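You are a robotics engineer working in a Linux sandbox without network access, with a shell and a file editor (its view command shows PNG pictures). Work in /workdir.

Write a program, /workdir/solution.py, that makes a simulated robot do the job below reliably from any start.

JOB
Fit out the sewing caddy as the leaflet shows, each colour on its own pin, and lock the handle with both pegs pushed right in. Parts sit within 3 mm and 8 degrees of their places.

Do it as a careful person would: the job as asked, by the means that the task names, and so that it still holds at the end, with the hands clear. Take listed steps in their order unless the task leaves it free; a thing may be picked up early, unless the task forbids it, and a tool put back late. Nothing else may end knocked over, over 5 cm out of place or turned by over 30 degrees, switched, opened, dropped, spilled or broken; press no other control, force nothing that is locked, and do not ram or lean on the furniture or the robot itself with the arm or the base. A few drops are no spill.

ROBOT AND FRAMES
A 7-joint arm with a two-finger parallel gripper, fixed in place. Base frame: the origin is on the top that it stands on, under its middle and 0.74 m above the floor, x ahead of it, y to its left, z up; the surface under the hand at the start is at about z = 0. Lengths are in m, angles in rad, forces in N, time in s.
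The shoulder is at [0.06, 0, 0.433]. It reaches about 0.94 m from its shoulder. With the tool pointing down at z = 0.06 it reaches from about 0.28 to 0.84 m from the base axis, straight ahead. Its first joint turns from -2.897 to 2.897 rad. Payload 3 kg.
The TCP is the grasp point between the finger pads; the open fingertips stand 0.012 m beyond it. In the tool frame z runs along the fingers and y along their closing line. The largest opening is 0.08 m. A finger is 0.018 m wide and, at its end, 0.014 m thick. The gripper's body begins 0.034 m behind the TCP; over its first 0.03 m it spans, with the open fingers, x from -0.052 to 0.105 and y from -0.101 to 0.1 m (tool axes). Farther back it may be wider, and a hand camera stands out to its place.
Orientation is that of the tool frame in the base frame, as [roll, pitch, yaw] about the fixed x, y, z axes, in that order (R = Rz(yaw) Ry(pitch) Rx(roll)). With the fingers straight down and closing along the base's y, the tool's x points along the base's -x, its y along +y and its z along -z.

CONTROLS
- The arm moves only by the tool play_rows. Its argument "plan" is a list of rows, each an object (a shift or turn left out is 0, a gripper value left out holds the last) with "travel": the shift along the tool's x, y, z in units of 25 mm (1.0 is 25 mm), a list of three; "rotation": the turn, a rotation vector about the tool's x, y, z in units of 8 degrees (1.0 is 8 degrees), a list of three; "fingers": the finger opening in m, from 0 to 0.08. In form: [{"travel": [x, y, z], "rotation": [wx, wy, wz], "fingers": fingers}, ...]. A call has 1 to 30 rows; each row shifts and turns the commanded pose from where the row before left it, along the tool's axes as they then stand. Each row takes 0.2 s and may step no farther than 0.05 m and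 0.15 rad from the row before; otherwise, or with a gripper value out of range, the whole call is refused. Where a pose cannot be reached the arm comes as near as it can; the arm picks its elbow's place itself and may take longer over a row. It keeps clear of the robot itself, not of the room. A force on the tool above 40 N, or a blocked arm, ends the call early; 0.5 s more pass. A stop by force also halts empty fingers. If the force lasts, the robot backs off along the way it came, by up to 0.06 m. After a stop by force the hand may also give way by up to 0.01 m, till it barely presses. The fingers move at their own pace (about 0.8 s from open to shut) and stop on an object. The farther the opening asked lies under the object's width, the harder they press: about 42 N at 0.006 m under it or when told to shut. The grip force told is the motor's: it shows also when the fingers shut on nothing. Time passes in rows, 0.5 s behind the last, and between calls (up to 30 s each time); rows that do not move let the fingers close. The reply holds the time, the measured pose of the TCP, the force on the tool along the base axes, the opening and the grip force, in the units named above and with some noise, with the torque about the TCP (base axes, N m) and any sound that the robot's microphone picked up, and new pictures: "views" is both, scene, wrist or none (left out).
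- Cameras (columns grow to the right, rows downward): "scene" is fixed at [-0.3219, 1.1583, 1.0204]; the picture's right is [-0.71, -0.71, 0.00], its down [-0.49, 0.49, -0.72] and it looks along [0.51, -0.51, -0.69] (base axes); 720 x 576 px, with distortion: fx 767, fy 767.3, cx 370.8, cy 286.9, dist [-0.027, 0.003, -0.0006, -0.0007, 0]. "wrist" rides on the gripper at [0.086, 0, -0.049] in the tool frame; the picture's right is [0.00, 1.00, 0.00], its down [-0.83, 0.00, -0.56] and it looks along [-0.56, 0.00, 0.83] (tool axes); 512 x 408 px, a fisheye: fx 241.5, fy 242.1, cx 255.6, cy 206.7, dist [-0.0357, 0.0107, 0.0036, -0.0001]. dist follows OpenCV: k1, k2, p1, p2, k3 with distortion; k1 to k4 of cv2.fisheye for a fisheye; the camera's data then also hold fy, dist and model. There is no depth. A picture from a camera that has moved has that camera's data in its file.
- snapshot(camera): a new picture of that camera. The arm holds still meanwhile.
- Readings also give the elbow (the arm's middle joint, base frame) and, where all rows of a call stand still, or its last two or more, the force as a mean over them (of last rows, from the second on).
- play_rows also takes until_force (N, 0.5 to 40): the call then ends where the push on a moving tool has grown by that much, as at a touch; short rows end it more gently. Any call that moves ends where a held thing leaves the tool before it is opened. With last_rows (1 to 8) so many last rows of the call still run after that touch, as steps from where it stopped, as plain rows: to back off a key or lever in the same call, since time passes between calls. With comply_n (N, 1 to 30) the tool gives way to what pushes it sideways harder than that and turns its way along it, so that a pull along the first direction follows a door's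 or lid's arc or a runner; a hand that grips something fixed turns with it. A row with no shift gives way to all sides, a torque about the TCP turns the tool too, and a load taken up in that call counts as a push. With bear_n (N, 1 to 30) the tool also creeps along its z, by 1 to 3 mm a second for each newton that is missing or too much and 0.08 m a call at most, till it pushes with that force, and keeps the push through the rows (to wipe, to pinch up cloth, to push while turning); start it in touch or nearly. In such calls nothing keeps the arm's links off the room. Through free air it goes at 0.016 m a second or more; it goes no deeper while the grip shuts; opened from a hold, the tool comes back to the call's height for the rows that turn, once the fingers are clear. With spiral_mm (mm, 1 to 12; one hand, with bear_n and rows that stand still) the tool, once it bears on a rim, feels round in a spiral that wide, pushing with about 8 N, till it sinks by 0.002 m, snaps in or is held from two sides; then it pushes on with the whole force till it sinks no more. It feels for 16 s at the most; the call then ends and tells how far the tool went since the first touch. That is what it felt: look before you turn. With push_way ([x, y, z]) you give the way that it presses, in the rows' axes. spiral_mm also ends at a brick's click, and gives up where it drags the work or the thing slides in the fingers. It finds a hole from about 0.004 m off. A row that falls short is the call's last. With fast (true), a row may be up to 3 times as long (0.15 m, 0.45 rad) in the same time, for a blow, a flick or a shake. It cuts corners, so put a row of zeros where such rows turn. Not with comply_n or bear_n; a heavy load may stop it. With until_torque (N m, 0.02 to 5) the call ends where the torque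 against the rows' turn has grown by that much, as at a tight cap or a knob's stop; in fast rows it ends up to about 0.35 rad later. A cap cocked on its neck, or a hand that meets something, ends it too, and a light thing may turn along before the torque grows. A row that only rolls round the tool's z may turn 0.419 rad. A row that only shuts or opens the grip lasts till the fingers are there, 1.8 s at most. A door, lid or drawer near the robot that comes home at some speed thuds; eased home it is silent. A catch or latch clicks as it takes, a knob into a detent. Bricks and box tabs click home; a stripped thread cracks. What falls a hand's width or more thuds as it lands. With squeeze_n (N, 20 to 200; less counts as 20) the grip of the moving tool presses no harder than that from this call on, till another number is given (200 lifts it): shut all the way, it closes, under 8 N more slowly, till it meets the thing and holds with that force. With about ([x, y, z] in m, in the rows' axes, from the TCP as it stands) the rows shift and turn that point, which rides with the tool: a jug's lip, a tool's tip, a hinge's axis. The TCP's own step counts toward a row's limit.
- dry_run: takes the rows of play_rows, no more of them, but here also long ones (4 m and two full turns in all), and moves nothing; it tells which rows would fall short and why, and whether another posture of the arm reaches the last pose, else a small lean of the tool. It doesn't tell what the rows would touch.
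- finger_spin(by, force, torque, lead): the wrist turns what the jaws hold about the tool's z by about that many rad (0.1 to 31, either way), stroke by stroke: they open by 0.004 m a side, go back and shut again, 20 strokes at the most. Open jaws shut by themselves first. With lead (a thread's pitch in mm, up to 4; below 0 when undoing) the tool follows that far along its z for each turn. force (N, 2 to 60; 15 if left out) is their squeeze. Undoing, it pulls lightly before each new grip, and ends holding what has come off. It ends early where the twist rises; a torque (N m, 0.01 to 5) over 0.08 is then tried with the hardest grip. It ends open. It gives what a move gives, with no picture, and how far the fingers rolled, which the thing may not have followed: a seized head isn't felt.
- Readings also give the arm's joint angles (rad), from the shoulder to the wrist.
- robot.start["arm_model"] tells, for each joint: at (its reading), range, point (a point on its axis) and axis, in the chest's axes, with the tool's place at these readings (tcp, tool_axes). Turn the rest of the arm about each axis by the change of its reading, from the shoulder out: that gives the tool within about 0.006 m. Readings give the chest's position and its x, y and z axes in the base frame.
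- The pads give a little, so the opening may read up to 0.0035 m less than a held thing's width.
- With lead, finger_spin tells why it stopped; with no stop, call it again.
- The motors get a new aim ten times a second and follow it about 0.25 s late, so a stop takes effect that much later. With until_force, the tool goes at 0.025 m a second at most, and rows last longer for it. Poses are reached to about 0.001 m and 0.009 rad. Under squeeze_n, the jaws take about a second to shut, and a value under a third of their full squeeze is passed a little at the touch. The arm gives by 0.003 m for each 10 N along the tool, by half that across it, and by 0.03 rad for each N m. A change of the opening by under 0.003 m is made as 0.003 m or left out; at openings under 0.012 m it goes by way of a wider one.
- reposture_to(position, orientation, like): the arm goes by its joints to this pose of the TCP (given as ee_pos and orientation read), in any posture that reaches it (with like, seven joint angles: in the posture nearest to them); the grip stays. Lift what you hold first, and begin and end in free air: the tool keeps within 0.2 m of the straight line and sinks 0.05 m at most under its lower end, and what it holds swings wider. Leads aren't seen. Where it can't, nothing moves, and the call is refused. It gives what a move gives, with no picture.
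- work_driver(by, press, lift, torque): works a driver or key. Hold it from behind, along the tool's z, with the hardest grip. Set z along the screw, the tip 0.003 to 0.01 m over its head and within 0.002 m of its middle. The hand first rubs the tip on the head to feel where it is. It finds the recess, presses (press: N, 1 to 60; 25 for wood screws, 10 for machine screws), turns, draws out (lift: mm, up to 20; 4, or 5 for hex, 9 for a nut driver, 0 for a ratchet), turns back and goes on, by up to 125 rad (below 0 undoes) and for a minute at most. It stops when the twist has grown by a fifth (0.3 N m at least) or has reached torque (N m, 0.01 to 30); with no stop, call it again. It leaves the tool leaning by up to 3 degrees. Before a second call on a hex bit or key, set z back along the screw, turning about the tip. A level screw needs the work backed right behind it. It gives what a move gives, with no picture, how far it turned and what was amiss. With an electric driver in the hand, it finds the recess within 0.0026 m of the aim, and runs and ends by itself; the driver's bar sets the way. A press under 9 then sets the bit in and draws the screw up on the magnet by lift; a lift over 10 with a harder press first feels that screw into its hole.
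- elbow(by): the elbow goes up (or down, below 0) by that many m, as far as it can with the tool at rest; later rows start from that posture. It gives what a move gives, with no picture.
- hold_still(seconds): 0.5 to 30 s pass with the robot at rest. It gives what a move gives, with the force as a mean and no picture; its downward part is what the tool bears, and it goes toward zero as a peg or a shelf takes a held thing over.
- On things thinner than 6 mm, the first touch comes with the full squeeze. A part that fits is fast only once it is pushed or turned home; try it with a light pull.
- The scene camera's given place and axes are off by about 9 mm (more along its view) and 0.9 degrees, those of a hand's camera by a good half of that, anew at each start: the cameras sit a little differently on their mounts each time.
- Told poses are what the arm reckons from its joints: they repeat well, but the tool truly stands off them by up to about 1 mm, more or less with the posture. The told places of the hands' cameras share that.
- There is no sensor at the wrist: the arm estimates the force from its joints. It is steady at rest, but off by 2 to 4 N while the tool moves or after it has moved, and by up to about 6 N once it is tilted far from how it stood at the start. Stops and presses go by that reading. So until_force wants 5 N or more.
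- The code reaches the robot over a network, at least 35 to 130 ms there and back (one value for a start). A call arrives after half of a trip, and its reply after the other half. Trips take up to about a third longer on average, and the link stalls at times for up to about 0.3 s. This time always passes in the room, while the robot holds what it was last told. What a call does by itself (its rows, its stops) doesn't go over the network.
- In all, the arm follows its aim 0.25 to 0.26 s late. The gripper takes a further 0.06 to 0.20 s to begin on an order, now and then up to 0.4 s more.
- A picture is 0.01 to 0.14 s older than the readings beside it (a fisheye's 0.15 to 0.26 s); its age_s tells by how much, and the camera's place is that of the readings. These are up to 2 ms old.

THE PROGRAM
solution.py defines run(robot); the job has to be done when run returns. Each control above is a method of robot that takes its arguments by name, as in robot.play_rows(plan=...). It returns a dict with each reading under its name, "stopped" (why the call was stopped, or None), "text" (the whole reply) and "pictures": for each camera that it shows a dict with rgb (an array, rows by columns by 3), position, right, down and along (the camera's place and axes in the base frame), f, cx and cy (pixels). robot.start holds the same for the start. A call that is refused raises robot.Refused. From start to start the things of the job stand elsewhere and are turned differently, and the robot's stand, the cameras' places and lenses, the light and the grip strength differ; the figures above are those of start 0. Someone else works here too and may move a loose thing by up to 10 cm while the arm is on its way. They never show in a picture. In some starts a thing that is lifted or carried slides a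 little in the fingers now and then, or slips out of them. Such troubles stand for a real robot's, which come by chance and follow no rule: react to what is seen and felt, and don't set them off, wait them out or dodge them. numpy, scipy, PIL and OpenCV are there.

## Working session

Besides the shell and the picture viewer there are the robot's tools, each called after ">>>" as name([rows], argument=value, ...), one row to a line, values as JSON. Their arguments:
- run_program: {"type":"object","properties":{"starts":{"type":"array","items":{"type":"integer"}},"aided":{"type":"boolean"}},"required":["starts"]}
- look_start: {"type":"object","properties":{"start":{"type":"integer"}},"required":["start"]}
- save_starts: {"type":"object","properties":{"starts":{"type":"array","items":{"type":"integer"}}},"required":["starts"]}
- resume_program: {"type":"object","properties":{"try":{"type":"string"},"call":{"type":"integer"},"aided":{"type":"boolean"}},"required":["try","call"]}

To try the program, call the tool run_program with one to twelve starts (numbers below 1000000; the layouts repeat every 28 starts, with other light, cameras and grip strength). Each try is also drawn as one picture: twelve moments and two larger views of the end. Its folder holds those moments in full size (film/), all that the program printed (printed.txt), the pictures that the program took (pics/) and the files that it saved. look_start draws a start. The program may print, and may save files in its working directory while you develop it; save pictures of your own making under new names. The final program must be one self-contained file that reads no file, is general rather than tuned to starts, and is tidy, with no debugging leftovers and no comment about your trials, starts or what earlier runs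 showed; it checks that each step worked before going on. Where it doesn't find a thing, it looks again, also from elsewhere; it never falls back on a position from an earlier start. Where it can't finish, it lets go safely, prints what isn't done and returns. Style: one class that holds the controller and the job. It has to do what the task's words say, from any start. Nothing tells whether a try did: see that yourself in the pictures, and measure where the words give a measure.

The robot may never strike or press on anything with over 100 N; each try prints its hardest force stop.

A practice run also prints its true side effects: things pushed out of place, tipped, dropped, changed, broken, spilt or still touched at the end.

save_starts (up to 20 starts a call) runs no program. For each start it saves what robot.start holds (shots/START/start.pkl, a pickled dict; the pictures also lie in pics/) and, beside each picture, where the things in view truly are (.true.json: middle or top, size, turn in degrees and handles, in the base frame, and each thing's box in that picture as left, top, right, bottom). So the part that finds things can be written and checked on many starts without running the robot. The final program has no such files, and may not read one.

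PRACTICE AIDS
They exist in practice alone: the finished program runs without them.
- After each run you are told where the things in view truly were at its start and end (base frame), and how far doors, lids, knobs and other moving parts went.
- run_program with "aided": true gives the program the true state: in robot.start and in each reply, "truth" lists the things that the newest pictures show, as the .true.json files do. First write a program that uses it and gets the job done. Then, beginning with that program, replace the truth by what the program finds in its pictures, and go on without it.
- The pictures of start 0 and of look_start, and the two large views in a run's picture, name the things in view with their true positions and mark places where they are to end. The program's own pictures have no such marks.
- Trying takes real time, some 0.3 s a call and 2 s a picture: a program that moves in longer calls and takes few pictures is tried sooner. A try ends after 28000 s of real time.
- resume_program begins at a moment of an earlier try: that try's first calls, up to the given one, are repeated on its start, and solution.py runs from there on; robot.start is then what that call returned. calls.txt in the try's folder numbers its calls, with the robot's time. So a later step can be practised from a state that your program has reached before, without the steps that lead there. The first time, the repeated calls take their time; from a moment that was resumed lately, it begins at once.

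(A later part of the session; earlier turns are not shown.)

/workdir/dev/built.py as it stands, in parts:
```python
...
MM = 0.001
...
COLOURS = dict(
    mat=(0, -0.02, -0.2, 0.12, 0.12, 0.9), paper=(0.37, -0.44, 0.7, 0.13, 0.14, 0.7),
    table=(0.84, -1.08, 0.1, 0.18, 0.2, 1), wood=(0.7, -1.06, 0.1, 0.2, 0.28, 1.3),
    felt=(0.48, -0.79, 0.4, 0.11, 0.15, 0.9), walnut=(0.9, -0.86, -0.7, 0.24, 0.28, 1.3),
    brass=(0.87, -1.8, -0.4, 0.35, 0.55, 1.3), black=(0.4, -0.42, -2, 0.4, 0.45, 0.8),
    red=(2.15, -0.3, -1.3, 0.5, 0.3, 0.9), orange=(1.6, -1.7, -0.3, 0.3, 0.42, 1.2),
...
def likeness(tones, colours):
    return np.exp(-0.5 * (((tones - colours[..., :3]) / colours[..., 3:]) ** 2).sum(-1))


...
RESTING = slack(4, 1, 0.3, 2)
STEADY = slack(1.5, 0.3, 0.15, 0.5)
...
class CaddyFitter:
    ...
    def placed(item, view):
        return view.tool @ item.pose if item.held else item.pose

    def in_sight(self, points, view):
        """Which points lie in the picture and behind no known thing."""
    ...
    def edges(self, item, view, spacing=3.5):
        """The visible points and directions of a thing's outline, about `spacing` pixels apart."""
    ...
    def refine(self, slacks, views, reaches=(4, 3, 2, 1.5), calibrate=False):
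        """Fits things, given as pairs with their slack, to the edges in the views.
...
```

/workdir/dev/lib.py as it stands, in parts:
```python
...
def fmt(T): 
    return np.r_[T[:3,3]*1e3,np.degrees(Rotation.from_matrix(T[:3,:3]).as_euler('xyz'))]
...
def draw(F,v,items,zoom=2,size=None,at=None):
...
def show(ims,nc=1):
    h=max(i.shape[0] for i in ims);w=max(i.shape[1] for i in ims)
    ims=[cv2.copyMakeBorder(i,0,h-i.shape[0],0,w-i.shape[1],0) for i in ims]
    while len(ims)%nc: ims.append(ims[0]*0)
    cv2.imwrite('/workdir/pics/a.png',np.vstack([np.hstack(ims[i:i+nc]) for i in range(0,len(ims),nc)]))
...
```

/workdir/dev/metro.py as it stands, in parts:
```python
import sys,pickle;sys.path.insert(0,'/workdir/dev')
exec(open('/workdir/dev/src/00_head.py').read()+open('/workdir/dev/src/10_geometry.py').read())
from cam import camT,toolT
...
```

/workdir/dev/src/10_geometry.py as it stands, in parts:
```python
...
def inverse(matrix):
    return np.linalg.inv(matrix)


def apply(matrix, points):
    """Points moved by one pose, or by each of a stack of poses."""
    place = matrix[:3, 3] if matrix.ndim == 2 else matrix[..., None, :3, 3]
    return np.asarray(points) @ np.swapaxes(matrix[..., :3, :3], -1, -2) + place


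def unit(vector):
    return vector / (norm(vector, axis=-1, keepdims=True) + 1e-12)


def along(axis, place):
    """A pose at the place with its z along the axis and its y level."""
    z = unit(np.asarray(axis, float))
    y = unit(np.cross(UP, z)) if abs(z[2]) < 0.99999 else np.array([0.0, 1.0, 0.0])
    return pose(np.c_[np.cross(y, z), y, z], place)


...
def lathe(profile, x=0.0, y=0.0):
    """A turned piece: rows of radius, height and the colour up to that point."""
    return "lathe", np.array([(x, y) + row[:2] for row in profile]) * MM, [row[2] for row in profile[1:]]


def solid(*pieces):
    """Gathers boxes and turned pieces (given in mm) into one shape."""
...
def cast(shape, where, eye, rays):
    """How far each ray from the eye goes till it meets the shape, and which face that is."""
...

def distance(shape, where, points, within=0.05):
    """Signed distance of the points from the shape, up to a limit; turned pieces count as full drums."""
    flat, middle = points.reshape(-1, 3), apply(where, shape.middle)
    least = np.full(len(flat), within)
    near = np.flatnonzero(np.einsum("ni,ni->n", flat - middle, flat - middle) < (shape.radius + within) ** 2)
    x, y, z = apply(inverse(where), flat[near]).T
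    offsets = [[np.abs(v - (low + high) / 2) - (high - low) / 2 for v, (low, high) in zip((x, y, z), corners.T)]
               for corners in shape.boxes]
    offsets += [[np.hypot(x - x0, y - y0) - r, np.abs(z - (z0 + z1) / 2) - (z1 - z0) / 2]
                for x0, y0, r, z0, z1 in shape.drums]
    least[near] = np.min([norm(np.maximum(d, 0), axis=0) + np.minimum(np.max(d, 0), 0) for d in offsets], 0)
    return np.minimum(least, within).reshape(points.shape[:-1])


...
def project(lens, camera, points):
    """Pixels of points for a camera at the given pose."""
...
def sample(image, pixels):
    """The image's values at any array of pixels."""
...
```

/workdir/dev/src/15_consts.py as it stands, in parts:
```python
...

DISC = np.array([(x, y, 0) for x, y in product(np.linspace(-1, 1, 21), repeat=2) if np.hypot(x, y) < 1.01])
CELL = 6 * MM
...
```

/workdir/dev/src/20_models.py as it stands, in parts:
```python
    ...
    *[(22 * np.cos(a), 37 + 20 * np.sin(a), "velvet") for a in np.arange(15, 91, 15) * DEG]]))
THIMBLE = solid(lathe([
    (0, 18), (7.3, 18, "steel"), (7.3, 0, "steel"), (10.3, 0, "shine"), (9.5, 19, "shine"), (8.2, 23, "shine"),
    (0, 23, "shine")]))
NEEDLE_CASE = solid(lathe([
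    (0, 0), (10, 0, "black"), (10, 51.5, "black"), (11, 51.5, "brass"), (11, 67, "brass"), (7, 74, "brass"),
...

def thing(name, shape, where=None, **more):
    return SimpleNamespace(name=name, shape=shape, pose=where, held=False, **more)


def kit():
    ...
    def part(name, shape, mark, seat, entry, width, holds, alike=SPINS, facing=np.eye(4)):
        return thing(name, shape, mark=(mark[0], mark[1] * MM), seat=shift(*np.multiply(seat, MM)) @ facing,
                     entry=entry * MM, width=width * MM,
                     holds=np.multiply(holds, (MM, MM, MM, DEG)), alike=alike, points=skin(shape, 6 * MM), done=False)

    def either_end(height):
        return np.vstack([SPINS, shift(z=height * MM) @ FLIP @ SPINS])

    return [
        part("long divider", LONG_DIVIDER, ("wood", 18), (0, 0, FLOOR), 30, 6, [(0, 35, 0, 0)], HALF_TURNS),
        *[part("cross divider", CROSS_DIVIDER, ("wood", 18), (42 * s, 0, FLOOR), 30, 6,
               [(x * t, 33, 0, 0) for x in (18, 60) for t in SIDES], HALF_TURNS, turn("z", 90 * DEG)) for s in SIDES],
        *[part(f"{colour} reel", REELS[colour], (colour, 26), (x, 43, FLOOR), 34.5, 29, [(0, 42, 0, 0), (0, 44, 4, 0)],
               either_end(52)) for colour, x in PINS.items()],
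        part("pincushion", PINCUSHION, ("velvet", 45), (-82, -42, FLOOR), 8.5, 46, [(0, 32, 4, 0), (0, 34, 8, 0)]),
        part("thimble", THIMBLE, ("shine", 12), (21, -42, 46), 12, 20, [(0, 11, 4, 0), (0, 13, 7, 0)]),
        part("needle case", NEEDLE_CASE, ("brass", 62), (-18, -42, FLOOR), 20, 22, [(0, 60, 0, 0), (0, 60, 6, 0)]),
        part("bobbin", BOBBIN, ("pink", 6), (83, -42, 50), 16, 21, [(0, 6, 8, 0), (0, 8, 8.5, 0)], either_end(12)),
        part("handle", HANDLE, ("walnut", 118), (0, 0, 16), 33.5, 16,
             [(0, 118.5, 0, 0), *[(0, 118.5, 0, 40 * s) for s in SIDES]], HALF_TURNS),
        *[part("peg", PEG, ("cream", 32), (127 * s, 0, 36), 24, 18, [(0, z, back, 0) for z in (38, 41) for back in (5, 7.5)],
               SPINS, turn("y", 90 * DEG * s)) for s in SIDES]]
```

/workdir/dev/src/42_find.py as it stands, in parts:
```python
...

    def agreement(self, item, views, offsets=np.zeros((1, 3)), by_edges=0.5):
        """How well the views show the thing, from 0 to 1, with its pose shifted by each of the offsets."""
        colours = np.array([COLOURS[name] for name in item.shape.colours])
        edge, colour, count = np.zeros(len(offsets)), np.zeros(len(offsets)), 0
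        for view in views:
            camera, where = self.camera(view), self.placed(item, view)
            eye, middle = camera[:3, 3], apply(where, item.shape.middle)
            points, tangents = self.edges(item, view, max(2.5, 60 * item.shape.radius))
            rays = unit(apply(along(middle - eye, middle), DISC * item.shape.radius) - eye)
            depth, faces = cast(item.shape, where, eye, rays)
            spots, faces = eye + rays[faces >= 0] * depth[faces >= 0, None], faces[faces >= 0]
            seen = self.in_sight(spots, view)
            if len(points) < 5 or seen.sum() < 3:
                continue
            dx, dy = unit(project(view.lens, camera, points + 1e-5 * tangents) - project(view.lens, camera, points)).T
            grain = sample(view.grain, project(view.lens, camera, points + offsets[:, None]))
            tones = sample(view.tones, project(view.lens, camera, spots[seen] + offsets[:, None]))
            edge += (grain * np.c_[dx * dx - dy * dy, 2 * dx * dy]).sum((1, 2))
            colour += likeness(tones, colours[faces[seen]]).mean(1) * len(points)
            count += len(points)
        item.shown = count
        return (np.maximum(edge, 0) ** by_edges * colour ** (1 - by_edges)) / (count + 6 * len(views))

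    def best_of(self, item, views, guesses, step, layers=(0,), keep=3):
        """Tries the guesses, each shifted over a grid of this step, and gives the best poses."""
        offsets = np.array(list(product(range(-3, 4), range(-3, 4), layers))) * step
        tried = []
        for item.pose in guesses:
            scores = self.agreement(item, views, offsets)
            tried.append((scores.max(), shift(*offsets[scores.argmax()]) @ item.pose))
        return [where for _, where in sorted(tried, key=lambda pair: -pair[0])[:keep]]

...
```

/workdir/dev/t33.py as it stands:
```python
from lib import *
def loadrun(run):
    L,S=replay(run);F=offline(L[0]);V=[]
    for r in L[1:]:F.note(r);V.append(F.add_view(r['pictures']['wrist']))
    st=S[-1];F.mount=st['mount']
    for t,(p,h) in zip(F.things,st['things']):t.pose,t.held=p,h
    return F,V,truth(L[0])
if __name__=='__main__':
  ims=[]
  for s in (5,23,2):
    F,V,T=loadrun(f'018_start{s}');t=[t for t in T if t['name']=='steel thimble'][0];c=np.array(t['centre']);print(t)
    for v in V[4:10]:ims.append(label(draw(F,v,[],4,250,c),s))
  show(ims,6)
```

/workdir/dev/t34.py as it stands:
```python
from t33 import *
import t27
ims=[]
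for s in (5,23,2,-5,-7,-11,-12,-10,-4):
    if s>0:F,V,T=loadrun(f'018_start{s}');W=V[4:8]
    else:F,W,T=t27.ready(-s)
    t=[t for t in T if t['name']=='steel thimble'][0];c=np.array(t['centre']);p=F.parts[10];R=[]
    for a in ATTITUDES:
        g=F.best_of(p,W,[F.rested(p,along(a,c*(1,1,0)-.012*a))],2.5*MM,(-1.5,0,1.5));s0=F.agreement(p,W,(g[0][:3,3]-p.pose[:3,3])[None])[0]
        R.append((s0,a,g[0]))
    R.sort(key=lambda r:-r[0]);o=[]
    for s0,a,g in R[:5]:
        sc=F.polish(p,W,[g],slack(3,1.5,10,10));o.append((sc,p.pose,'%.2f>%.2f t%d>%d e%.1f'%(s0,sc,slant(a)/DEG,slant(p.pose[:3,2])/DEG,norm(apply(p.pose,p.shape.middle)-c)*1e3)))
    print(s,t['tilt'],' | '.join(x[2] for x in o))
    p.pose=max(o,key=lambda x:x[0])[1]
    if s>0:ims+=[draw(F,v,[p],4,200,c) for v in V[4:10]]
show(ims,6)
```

```bash
cd /workdir/dev; python - <<'EOF'
p='src/20_models.py';s=open(p).read()
a=s.index("THIMBLE = ");b=s.index("NEEDLE_CASE = ")
s=s[:a]+'''THIMBLE = solid(lathe([
    (0, 15), (7.2, 15, "steel"), (7.2, 0, "steel"), (10.1, 0, "shine"), (9.4, 17, "shine"), (8.15, 20.2, "shine"),
    (0.1, 20.5, "shine"), (0, 23, "shine")]))
'''+s[b:]
open(p,'w').write(s)
p='src/10_geometry.py';s=open(p).read()
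s=s.replace('''def distance(shape''','''def mirrored(shape, where, points, faces, rays):
    """The rays as the faces of a turned shape throw them back at these points."""
    _, _, r0, z0, r1, z1 = shape.cones[faces].T
    radial = unit(apply(inverse(where), points)[:, :2])
    normals = unit(np.c_[radial * (z1 - z0)[:, None], r0 - r1]) @ where[:3, :3].T
    return rays - 2 * normals * (rays * normals).sum(1, keepdims=True)


def distance(shape''')
open(p,'w').write(s)
p='src/42_find.py';s=open(p).read()
a=s.index("    def agreement");b=s.index("    def best_of")
s=s[:a]+'''    def colour_match(self, item, view, offsets):
        """How well a thing's faces show their colours, less what shows of its own colour around it."""
        camera, where, shape = self.camera(view), self.placed(item, view), item.shape
        eye, middle = camera[:3, 3], apply(where, shape.middle)
        rays = unit(apply(along(middle - eye, middle), DISC * shape.radius) - eye)
        depth, faces = cast(shape, where, eye, rays)
        spots = eye + rays * np.where(faces < 0, norm(middle - eye), depth)[:, None]
        seen = self.in_sight(spots, view)
        spots, faces, rays = spots[seen], faces[seen], rays[seen]
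        if shape is THIMBLE:
            dull = mirrored(shape, where, spots, faces, rays)[:, 2] < 0
            faces[dull & (np.array(shape.colours)[faces] == "shine")] = -1
        tones = sample(view.tones, project(view.lens, camera, spots + offsets[:, None]))
        colours = np.array([COLOURS[name] for name in shape.colours])
        inside = likeness(tones[:, faces >= 0], colours[faces[faces >= 0]]).sum(1)
        beside = likeness(tones[:, faces < 0], np.array(COLOURS[item.mark[0]])).sum(1) if item.mark else 0
        return inside / ((faces >= 0).sum() + beside + 1)

    def agreement(self, item, views, offsets=np.zeros((1, 3)), by_edges=0.5):
        """How well the views show the thing, from 0 to 1, with its pose shifted by each of the offsets."""
        edge, colour, count = np.zeros(len(offsets)), np.zeros(len(offsets)), 0
        for view in views:
            points, tangents = self.edges(item, view, max(2.5, 60 * item.shape.radius))
            if len(points) > 4:
                camera = self.camera(view)
                ahead, pixels = (project(view.lens, camera, points + step * tangents) for step in (1e-5, 0))
                dx, dy = unit(ahead - pixels).T
                grain = sample(view.grain, project(view.lens, camera, points + offsets[:, None]))
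                edge += (grain * np.c_[dx * dx - dy * dy, 2 * dx * dy]).sum((1, 2))
                colour += self.colour_match(item, view, offsets) * len(points)
                count += len(points)
        item.shown = count
        return np.maximum(edge, 0) ** by_edges * colour ** (1 - by_edges) / (count + 6 * len(views))

'''+s[b:]
open(p,'w').write(s)
p='src/20_models.py';s=open(p).read()
s=s.replace('''def thing(name, shape, where=None, **more):
    return SimpleNamespace(name=name, shape=shape, pose=where, held=False, **more)''','''def thing(name, shape, where=None, mark=None, **more):
    return SimpleNamespace(name=name, shape=shape, pose=where, mark=mark, held=False, **more)''')
s=s.replace('mark=(mark[0], mark[1] * MM)','mark=mark and (mark[0], mark[1] * MM)').replace('("wood", 18), ','None, ').replace('("walnut", 118)','None')
open(p,'w').write(s)
p='src/15_consts.py';s=open(p).read()
s=s.replace("if np.hypot(x, y) < 1.01])","if np.hypot(x, y) < 1.01]) * 1.15")
open(p,'w').write(s)
EOF
OMP_NUM_THREADS=1 python t34.py
```

```text
5 92 0.39>0.42 t90>92 e1.3 | 0.36>0.39 t90>92 e0.8 | 0.35>0.39 t34>25 e4.6 | 0.35>0.36 t0>2 e5.5 | 0.34>0.32 t90>90 e6.7
23 158 0.55>0.61 t180>176 e3.2 | 0.44>0.45 t0>0 e4.6 | 0.38>0.39 t34>33 e8.4 | 0.37>0.37 t90>82 e3.4 | 0.36>0.41 t34>24 e5.9
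2 0 0.59>0.60 t0>3 e1.0 | 0.52>0.52 t34>31 e4.8 | 0.51>0.54 t34>31 e4.7 | 0.50>0.52 t34>30 e4.7 | 0.47>0.49 t34>29 e4.2
-5 92 0.30>0.31 t90>91 e1.0 | 0.30>0.32 t0>8 e2.3 | 0.29>0.32 t34>24 e0.4 | 0.28>0.30 t90>89 e0.6 | 0.28>0.33 t34>21 e3.5
-7 92 0.32>0.37 t34>24 e4.6 | 0.32>0.33 t34>23 e0.7 | 0.32>0.32 t90>85 e3.3 | 0.31>0.31 t0>12 e3.0 | 0.30>0.33 t90>84 e3.7
-11 92 0.34>0.34 t34>32 e3.7 | 0.34>0.35 t90>87 e1.6 | 0.33>0.37 t34>22 e1.1 | 0.32>0.33 t0>6 e2.3 | 0.32>0.33 t90>85 e3.4
-12 180 0.45>0.45 t180>175 e1.1 | 0.36>0.40 t34>25 e7.4 | 0.36>0.38 t34>25 e7.1 | 0.32>0.35 t0>8 e4.8 | 0.31>0.34 t34>25 e5.1
-10 0 0.36>0.37 t34>27 e4.9 | 0.35>0.36 t34>27 e3.6 | 0.34>0.36 t0>2 e1.1 | 0.33>0.37 t34>23 e4.1 | 0.31>0.33 t180>169 e4.9
-4 0 0.41>0.44 t34>27 e4.2 | 0.40>0.41 t0>2 e0.4 | 0.40>0.42 t34>24 e3.7 | 0.39>0.40 t34>31 e5.2 | 0.38>0.38 t180>178 e4.5
```

View /workdir/pics/a.png

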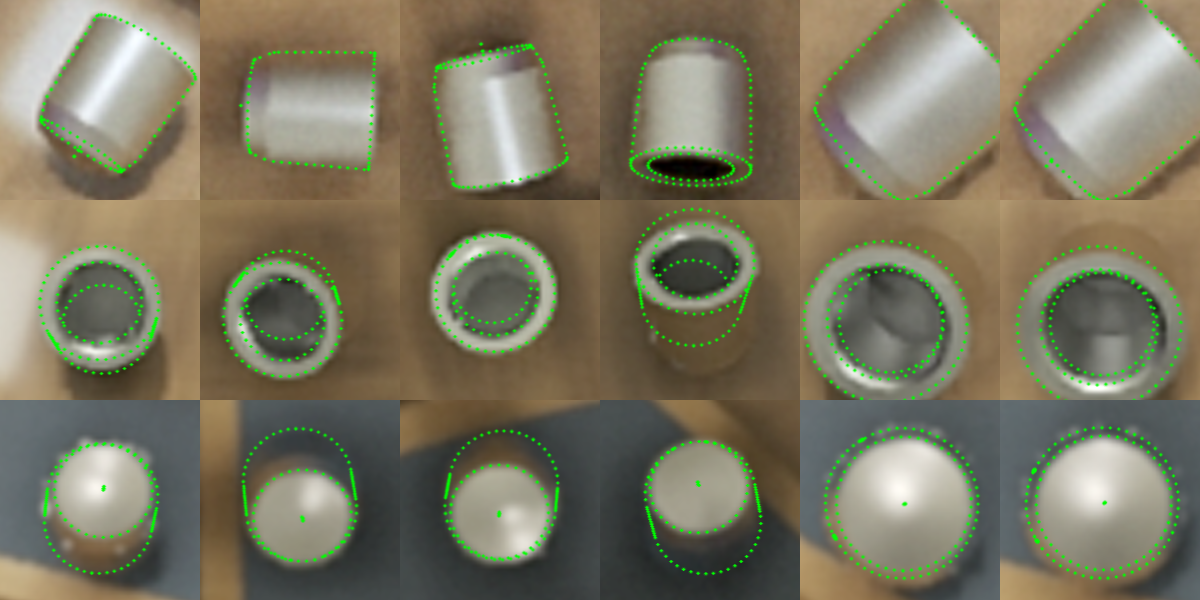

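```bash
cd /workdir/dev; cat > t36.py <<'EOF'
from t33 import *
F,V,T=loadrun('018_start23');h=F.parts[13];w=h.pose
print([t for t in T if 'handle' in t['name']]);F.refine([(h,RESTING)],V[:4]+V[10:13],(3,2,1.5));print(fmt(inverse(w)@h.pose),fmt(h.pose))
ims=[]
for v,pt in ((V[10],(-140,0,118)),(V[10],(140,0,118)),(V[11],(-140,0,110)),(V[11],(-140,0,20)),(V[12],(140,0,110)),(V[10],(0,0,118))):
    ims.append(draw(F,v,[h],5,400,apply(h.pose,np.array(pt)*MM)))
for v in V[13:15]:ims.append(draw(F,v,[F.caddy],6,400,apply(F.caddy.pose,(-.151,0,.036))))
show(ims,4)
EOF
OMP_NUM_THREADS=1 python t36.py
```

```text
[{'name': 'carrying handle', 'centre': [0.838, -0.278, 0.072], 'size': [0.291, 0.016, 0.126], 'yaw': -90.0, 'tilt': 0, 'foot_top_z': [0.009, 0.135]}]
[-0.17 -0.53 -0.01 -0.26  0.15  0.07] [ 837.47 -278.33    8.99   -0.26    0.15  -89.93]
```

View /workdir/pics/a.png

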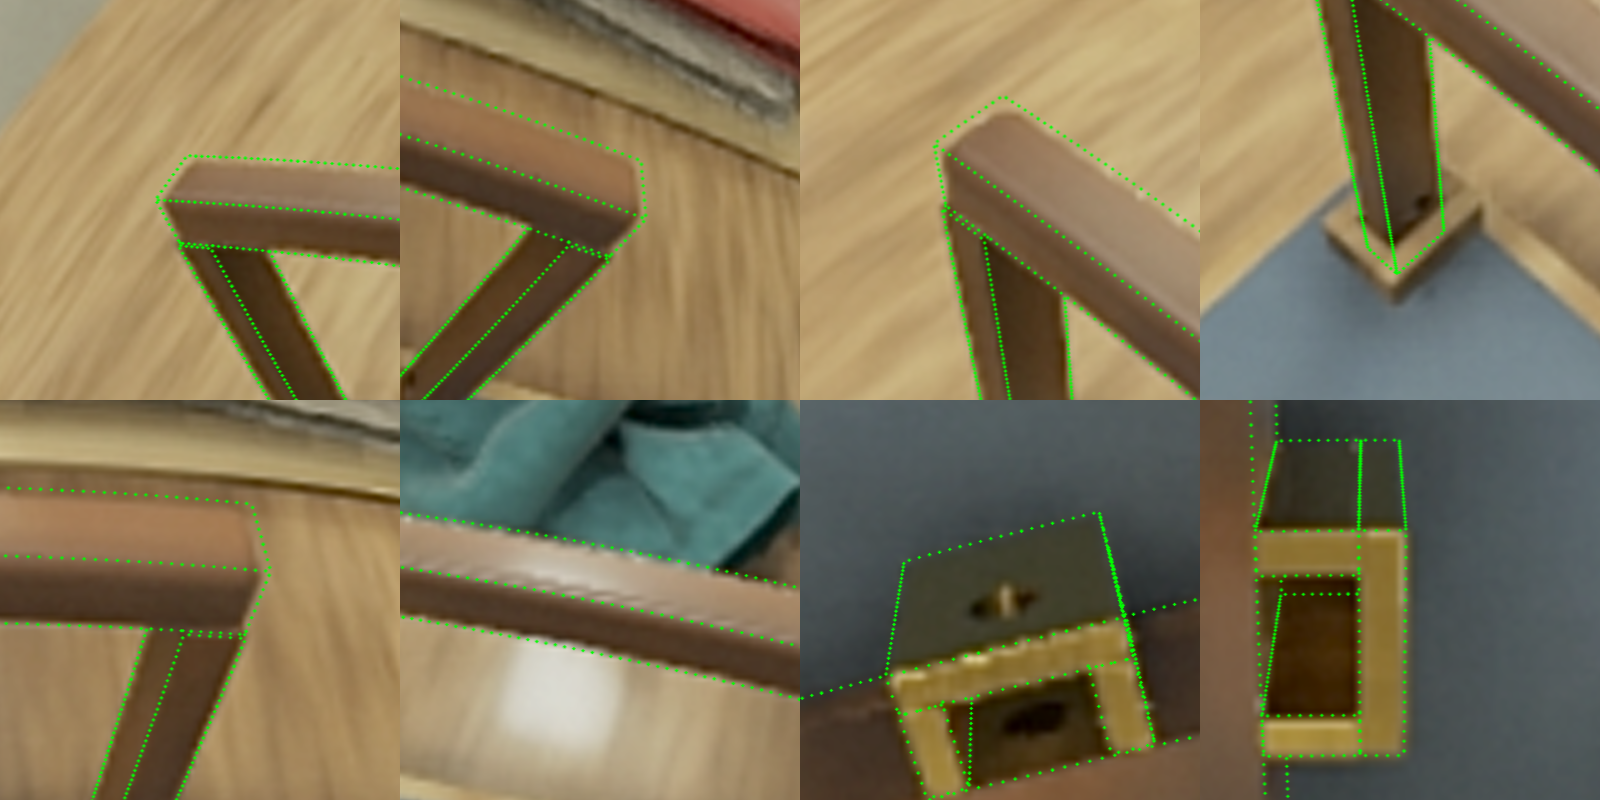

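```bash
cd /workdir/dev; cat > t37.py <<'EOF'
from t33 import *
ims=[]
for s in (23,5,2):
    F,V,T=loadrun(f'018_start{s}');F.refine([(F.caddy,STEADY)],V[13:15],(2,1.5));C=F.caddy.pose
    for v in V[13:14]+V[10:11]:
        y,z=np.meshgrid(np.arange(-20,20,.1),np.arange(55,10,-.1))
        for x in (-151,-135)[:2 if v is V[13] else 1]:
            P=apply(C,np.dstack([x+0*y,y,z]).reshape(-1,3)*MM);im=sample(v.light,project(v.lens,F.camera(v),P)).reshape(*y.shape,3)
            im=(255*np.clip(im/np.percentile(im,80),0,1)**.5).astype(np.uint8)[:,:,::-1].copy()
            cv2.circle(im,(200,190),43,(0,255,0),1);ims.append(cv2.resize(im,None,fx=.7,fy=.7))
show(ims,5)
EOF
OMP_NUM_THREADS=1 python t37.py
```

```text
(no output)
```

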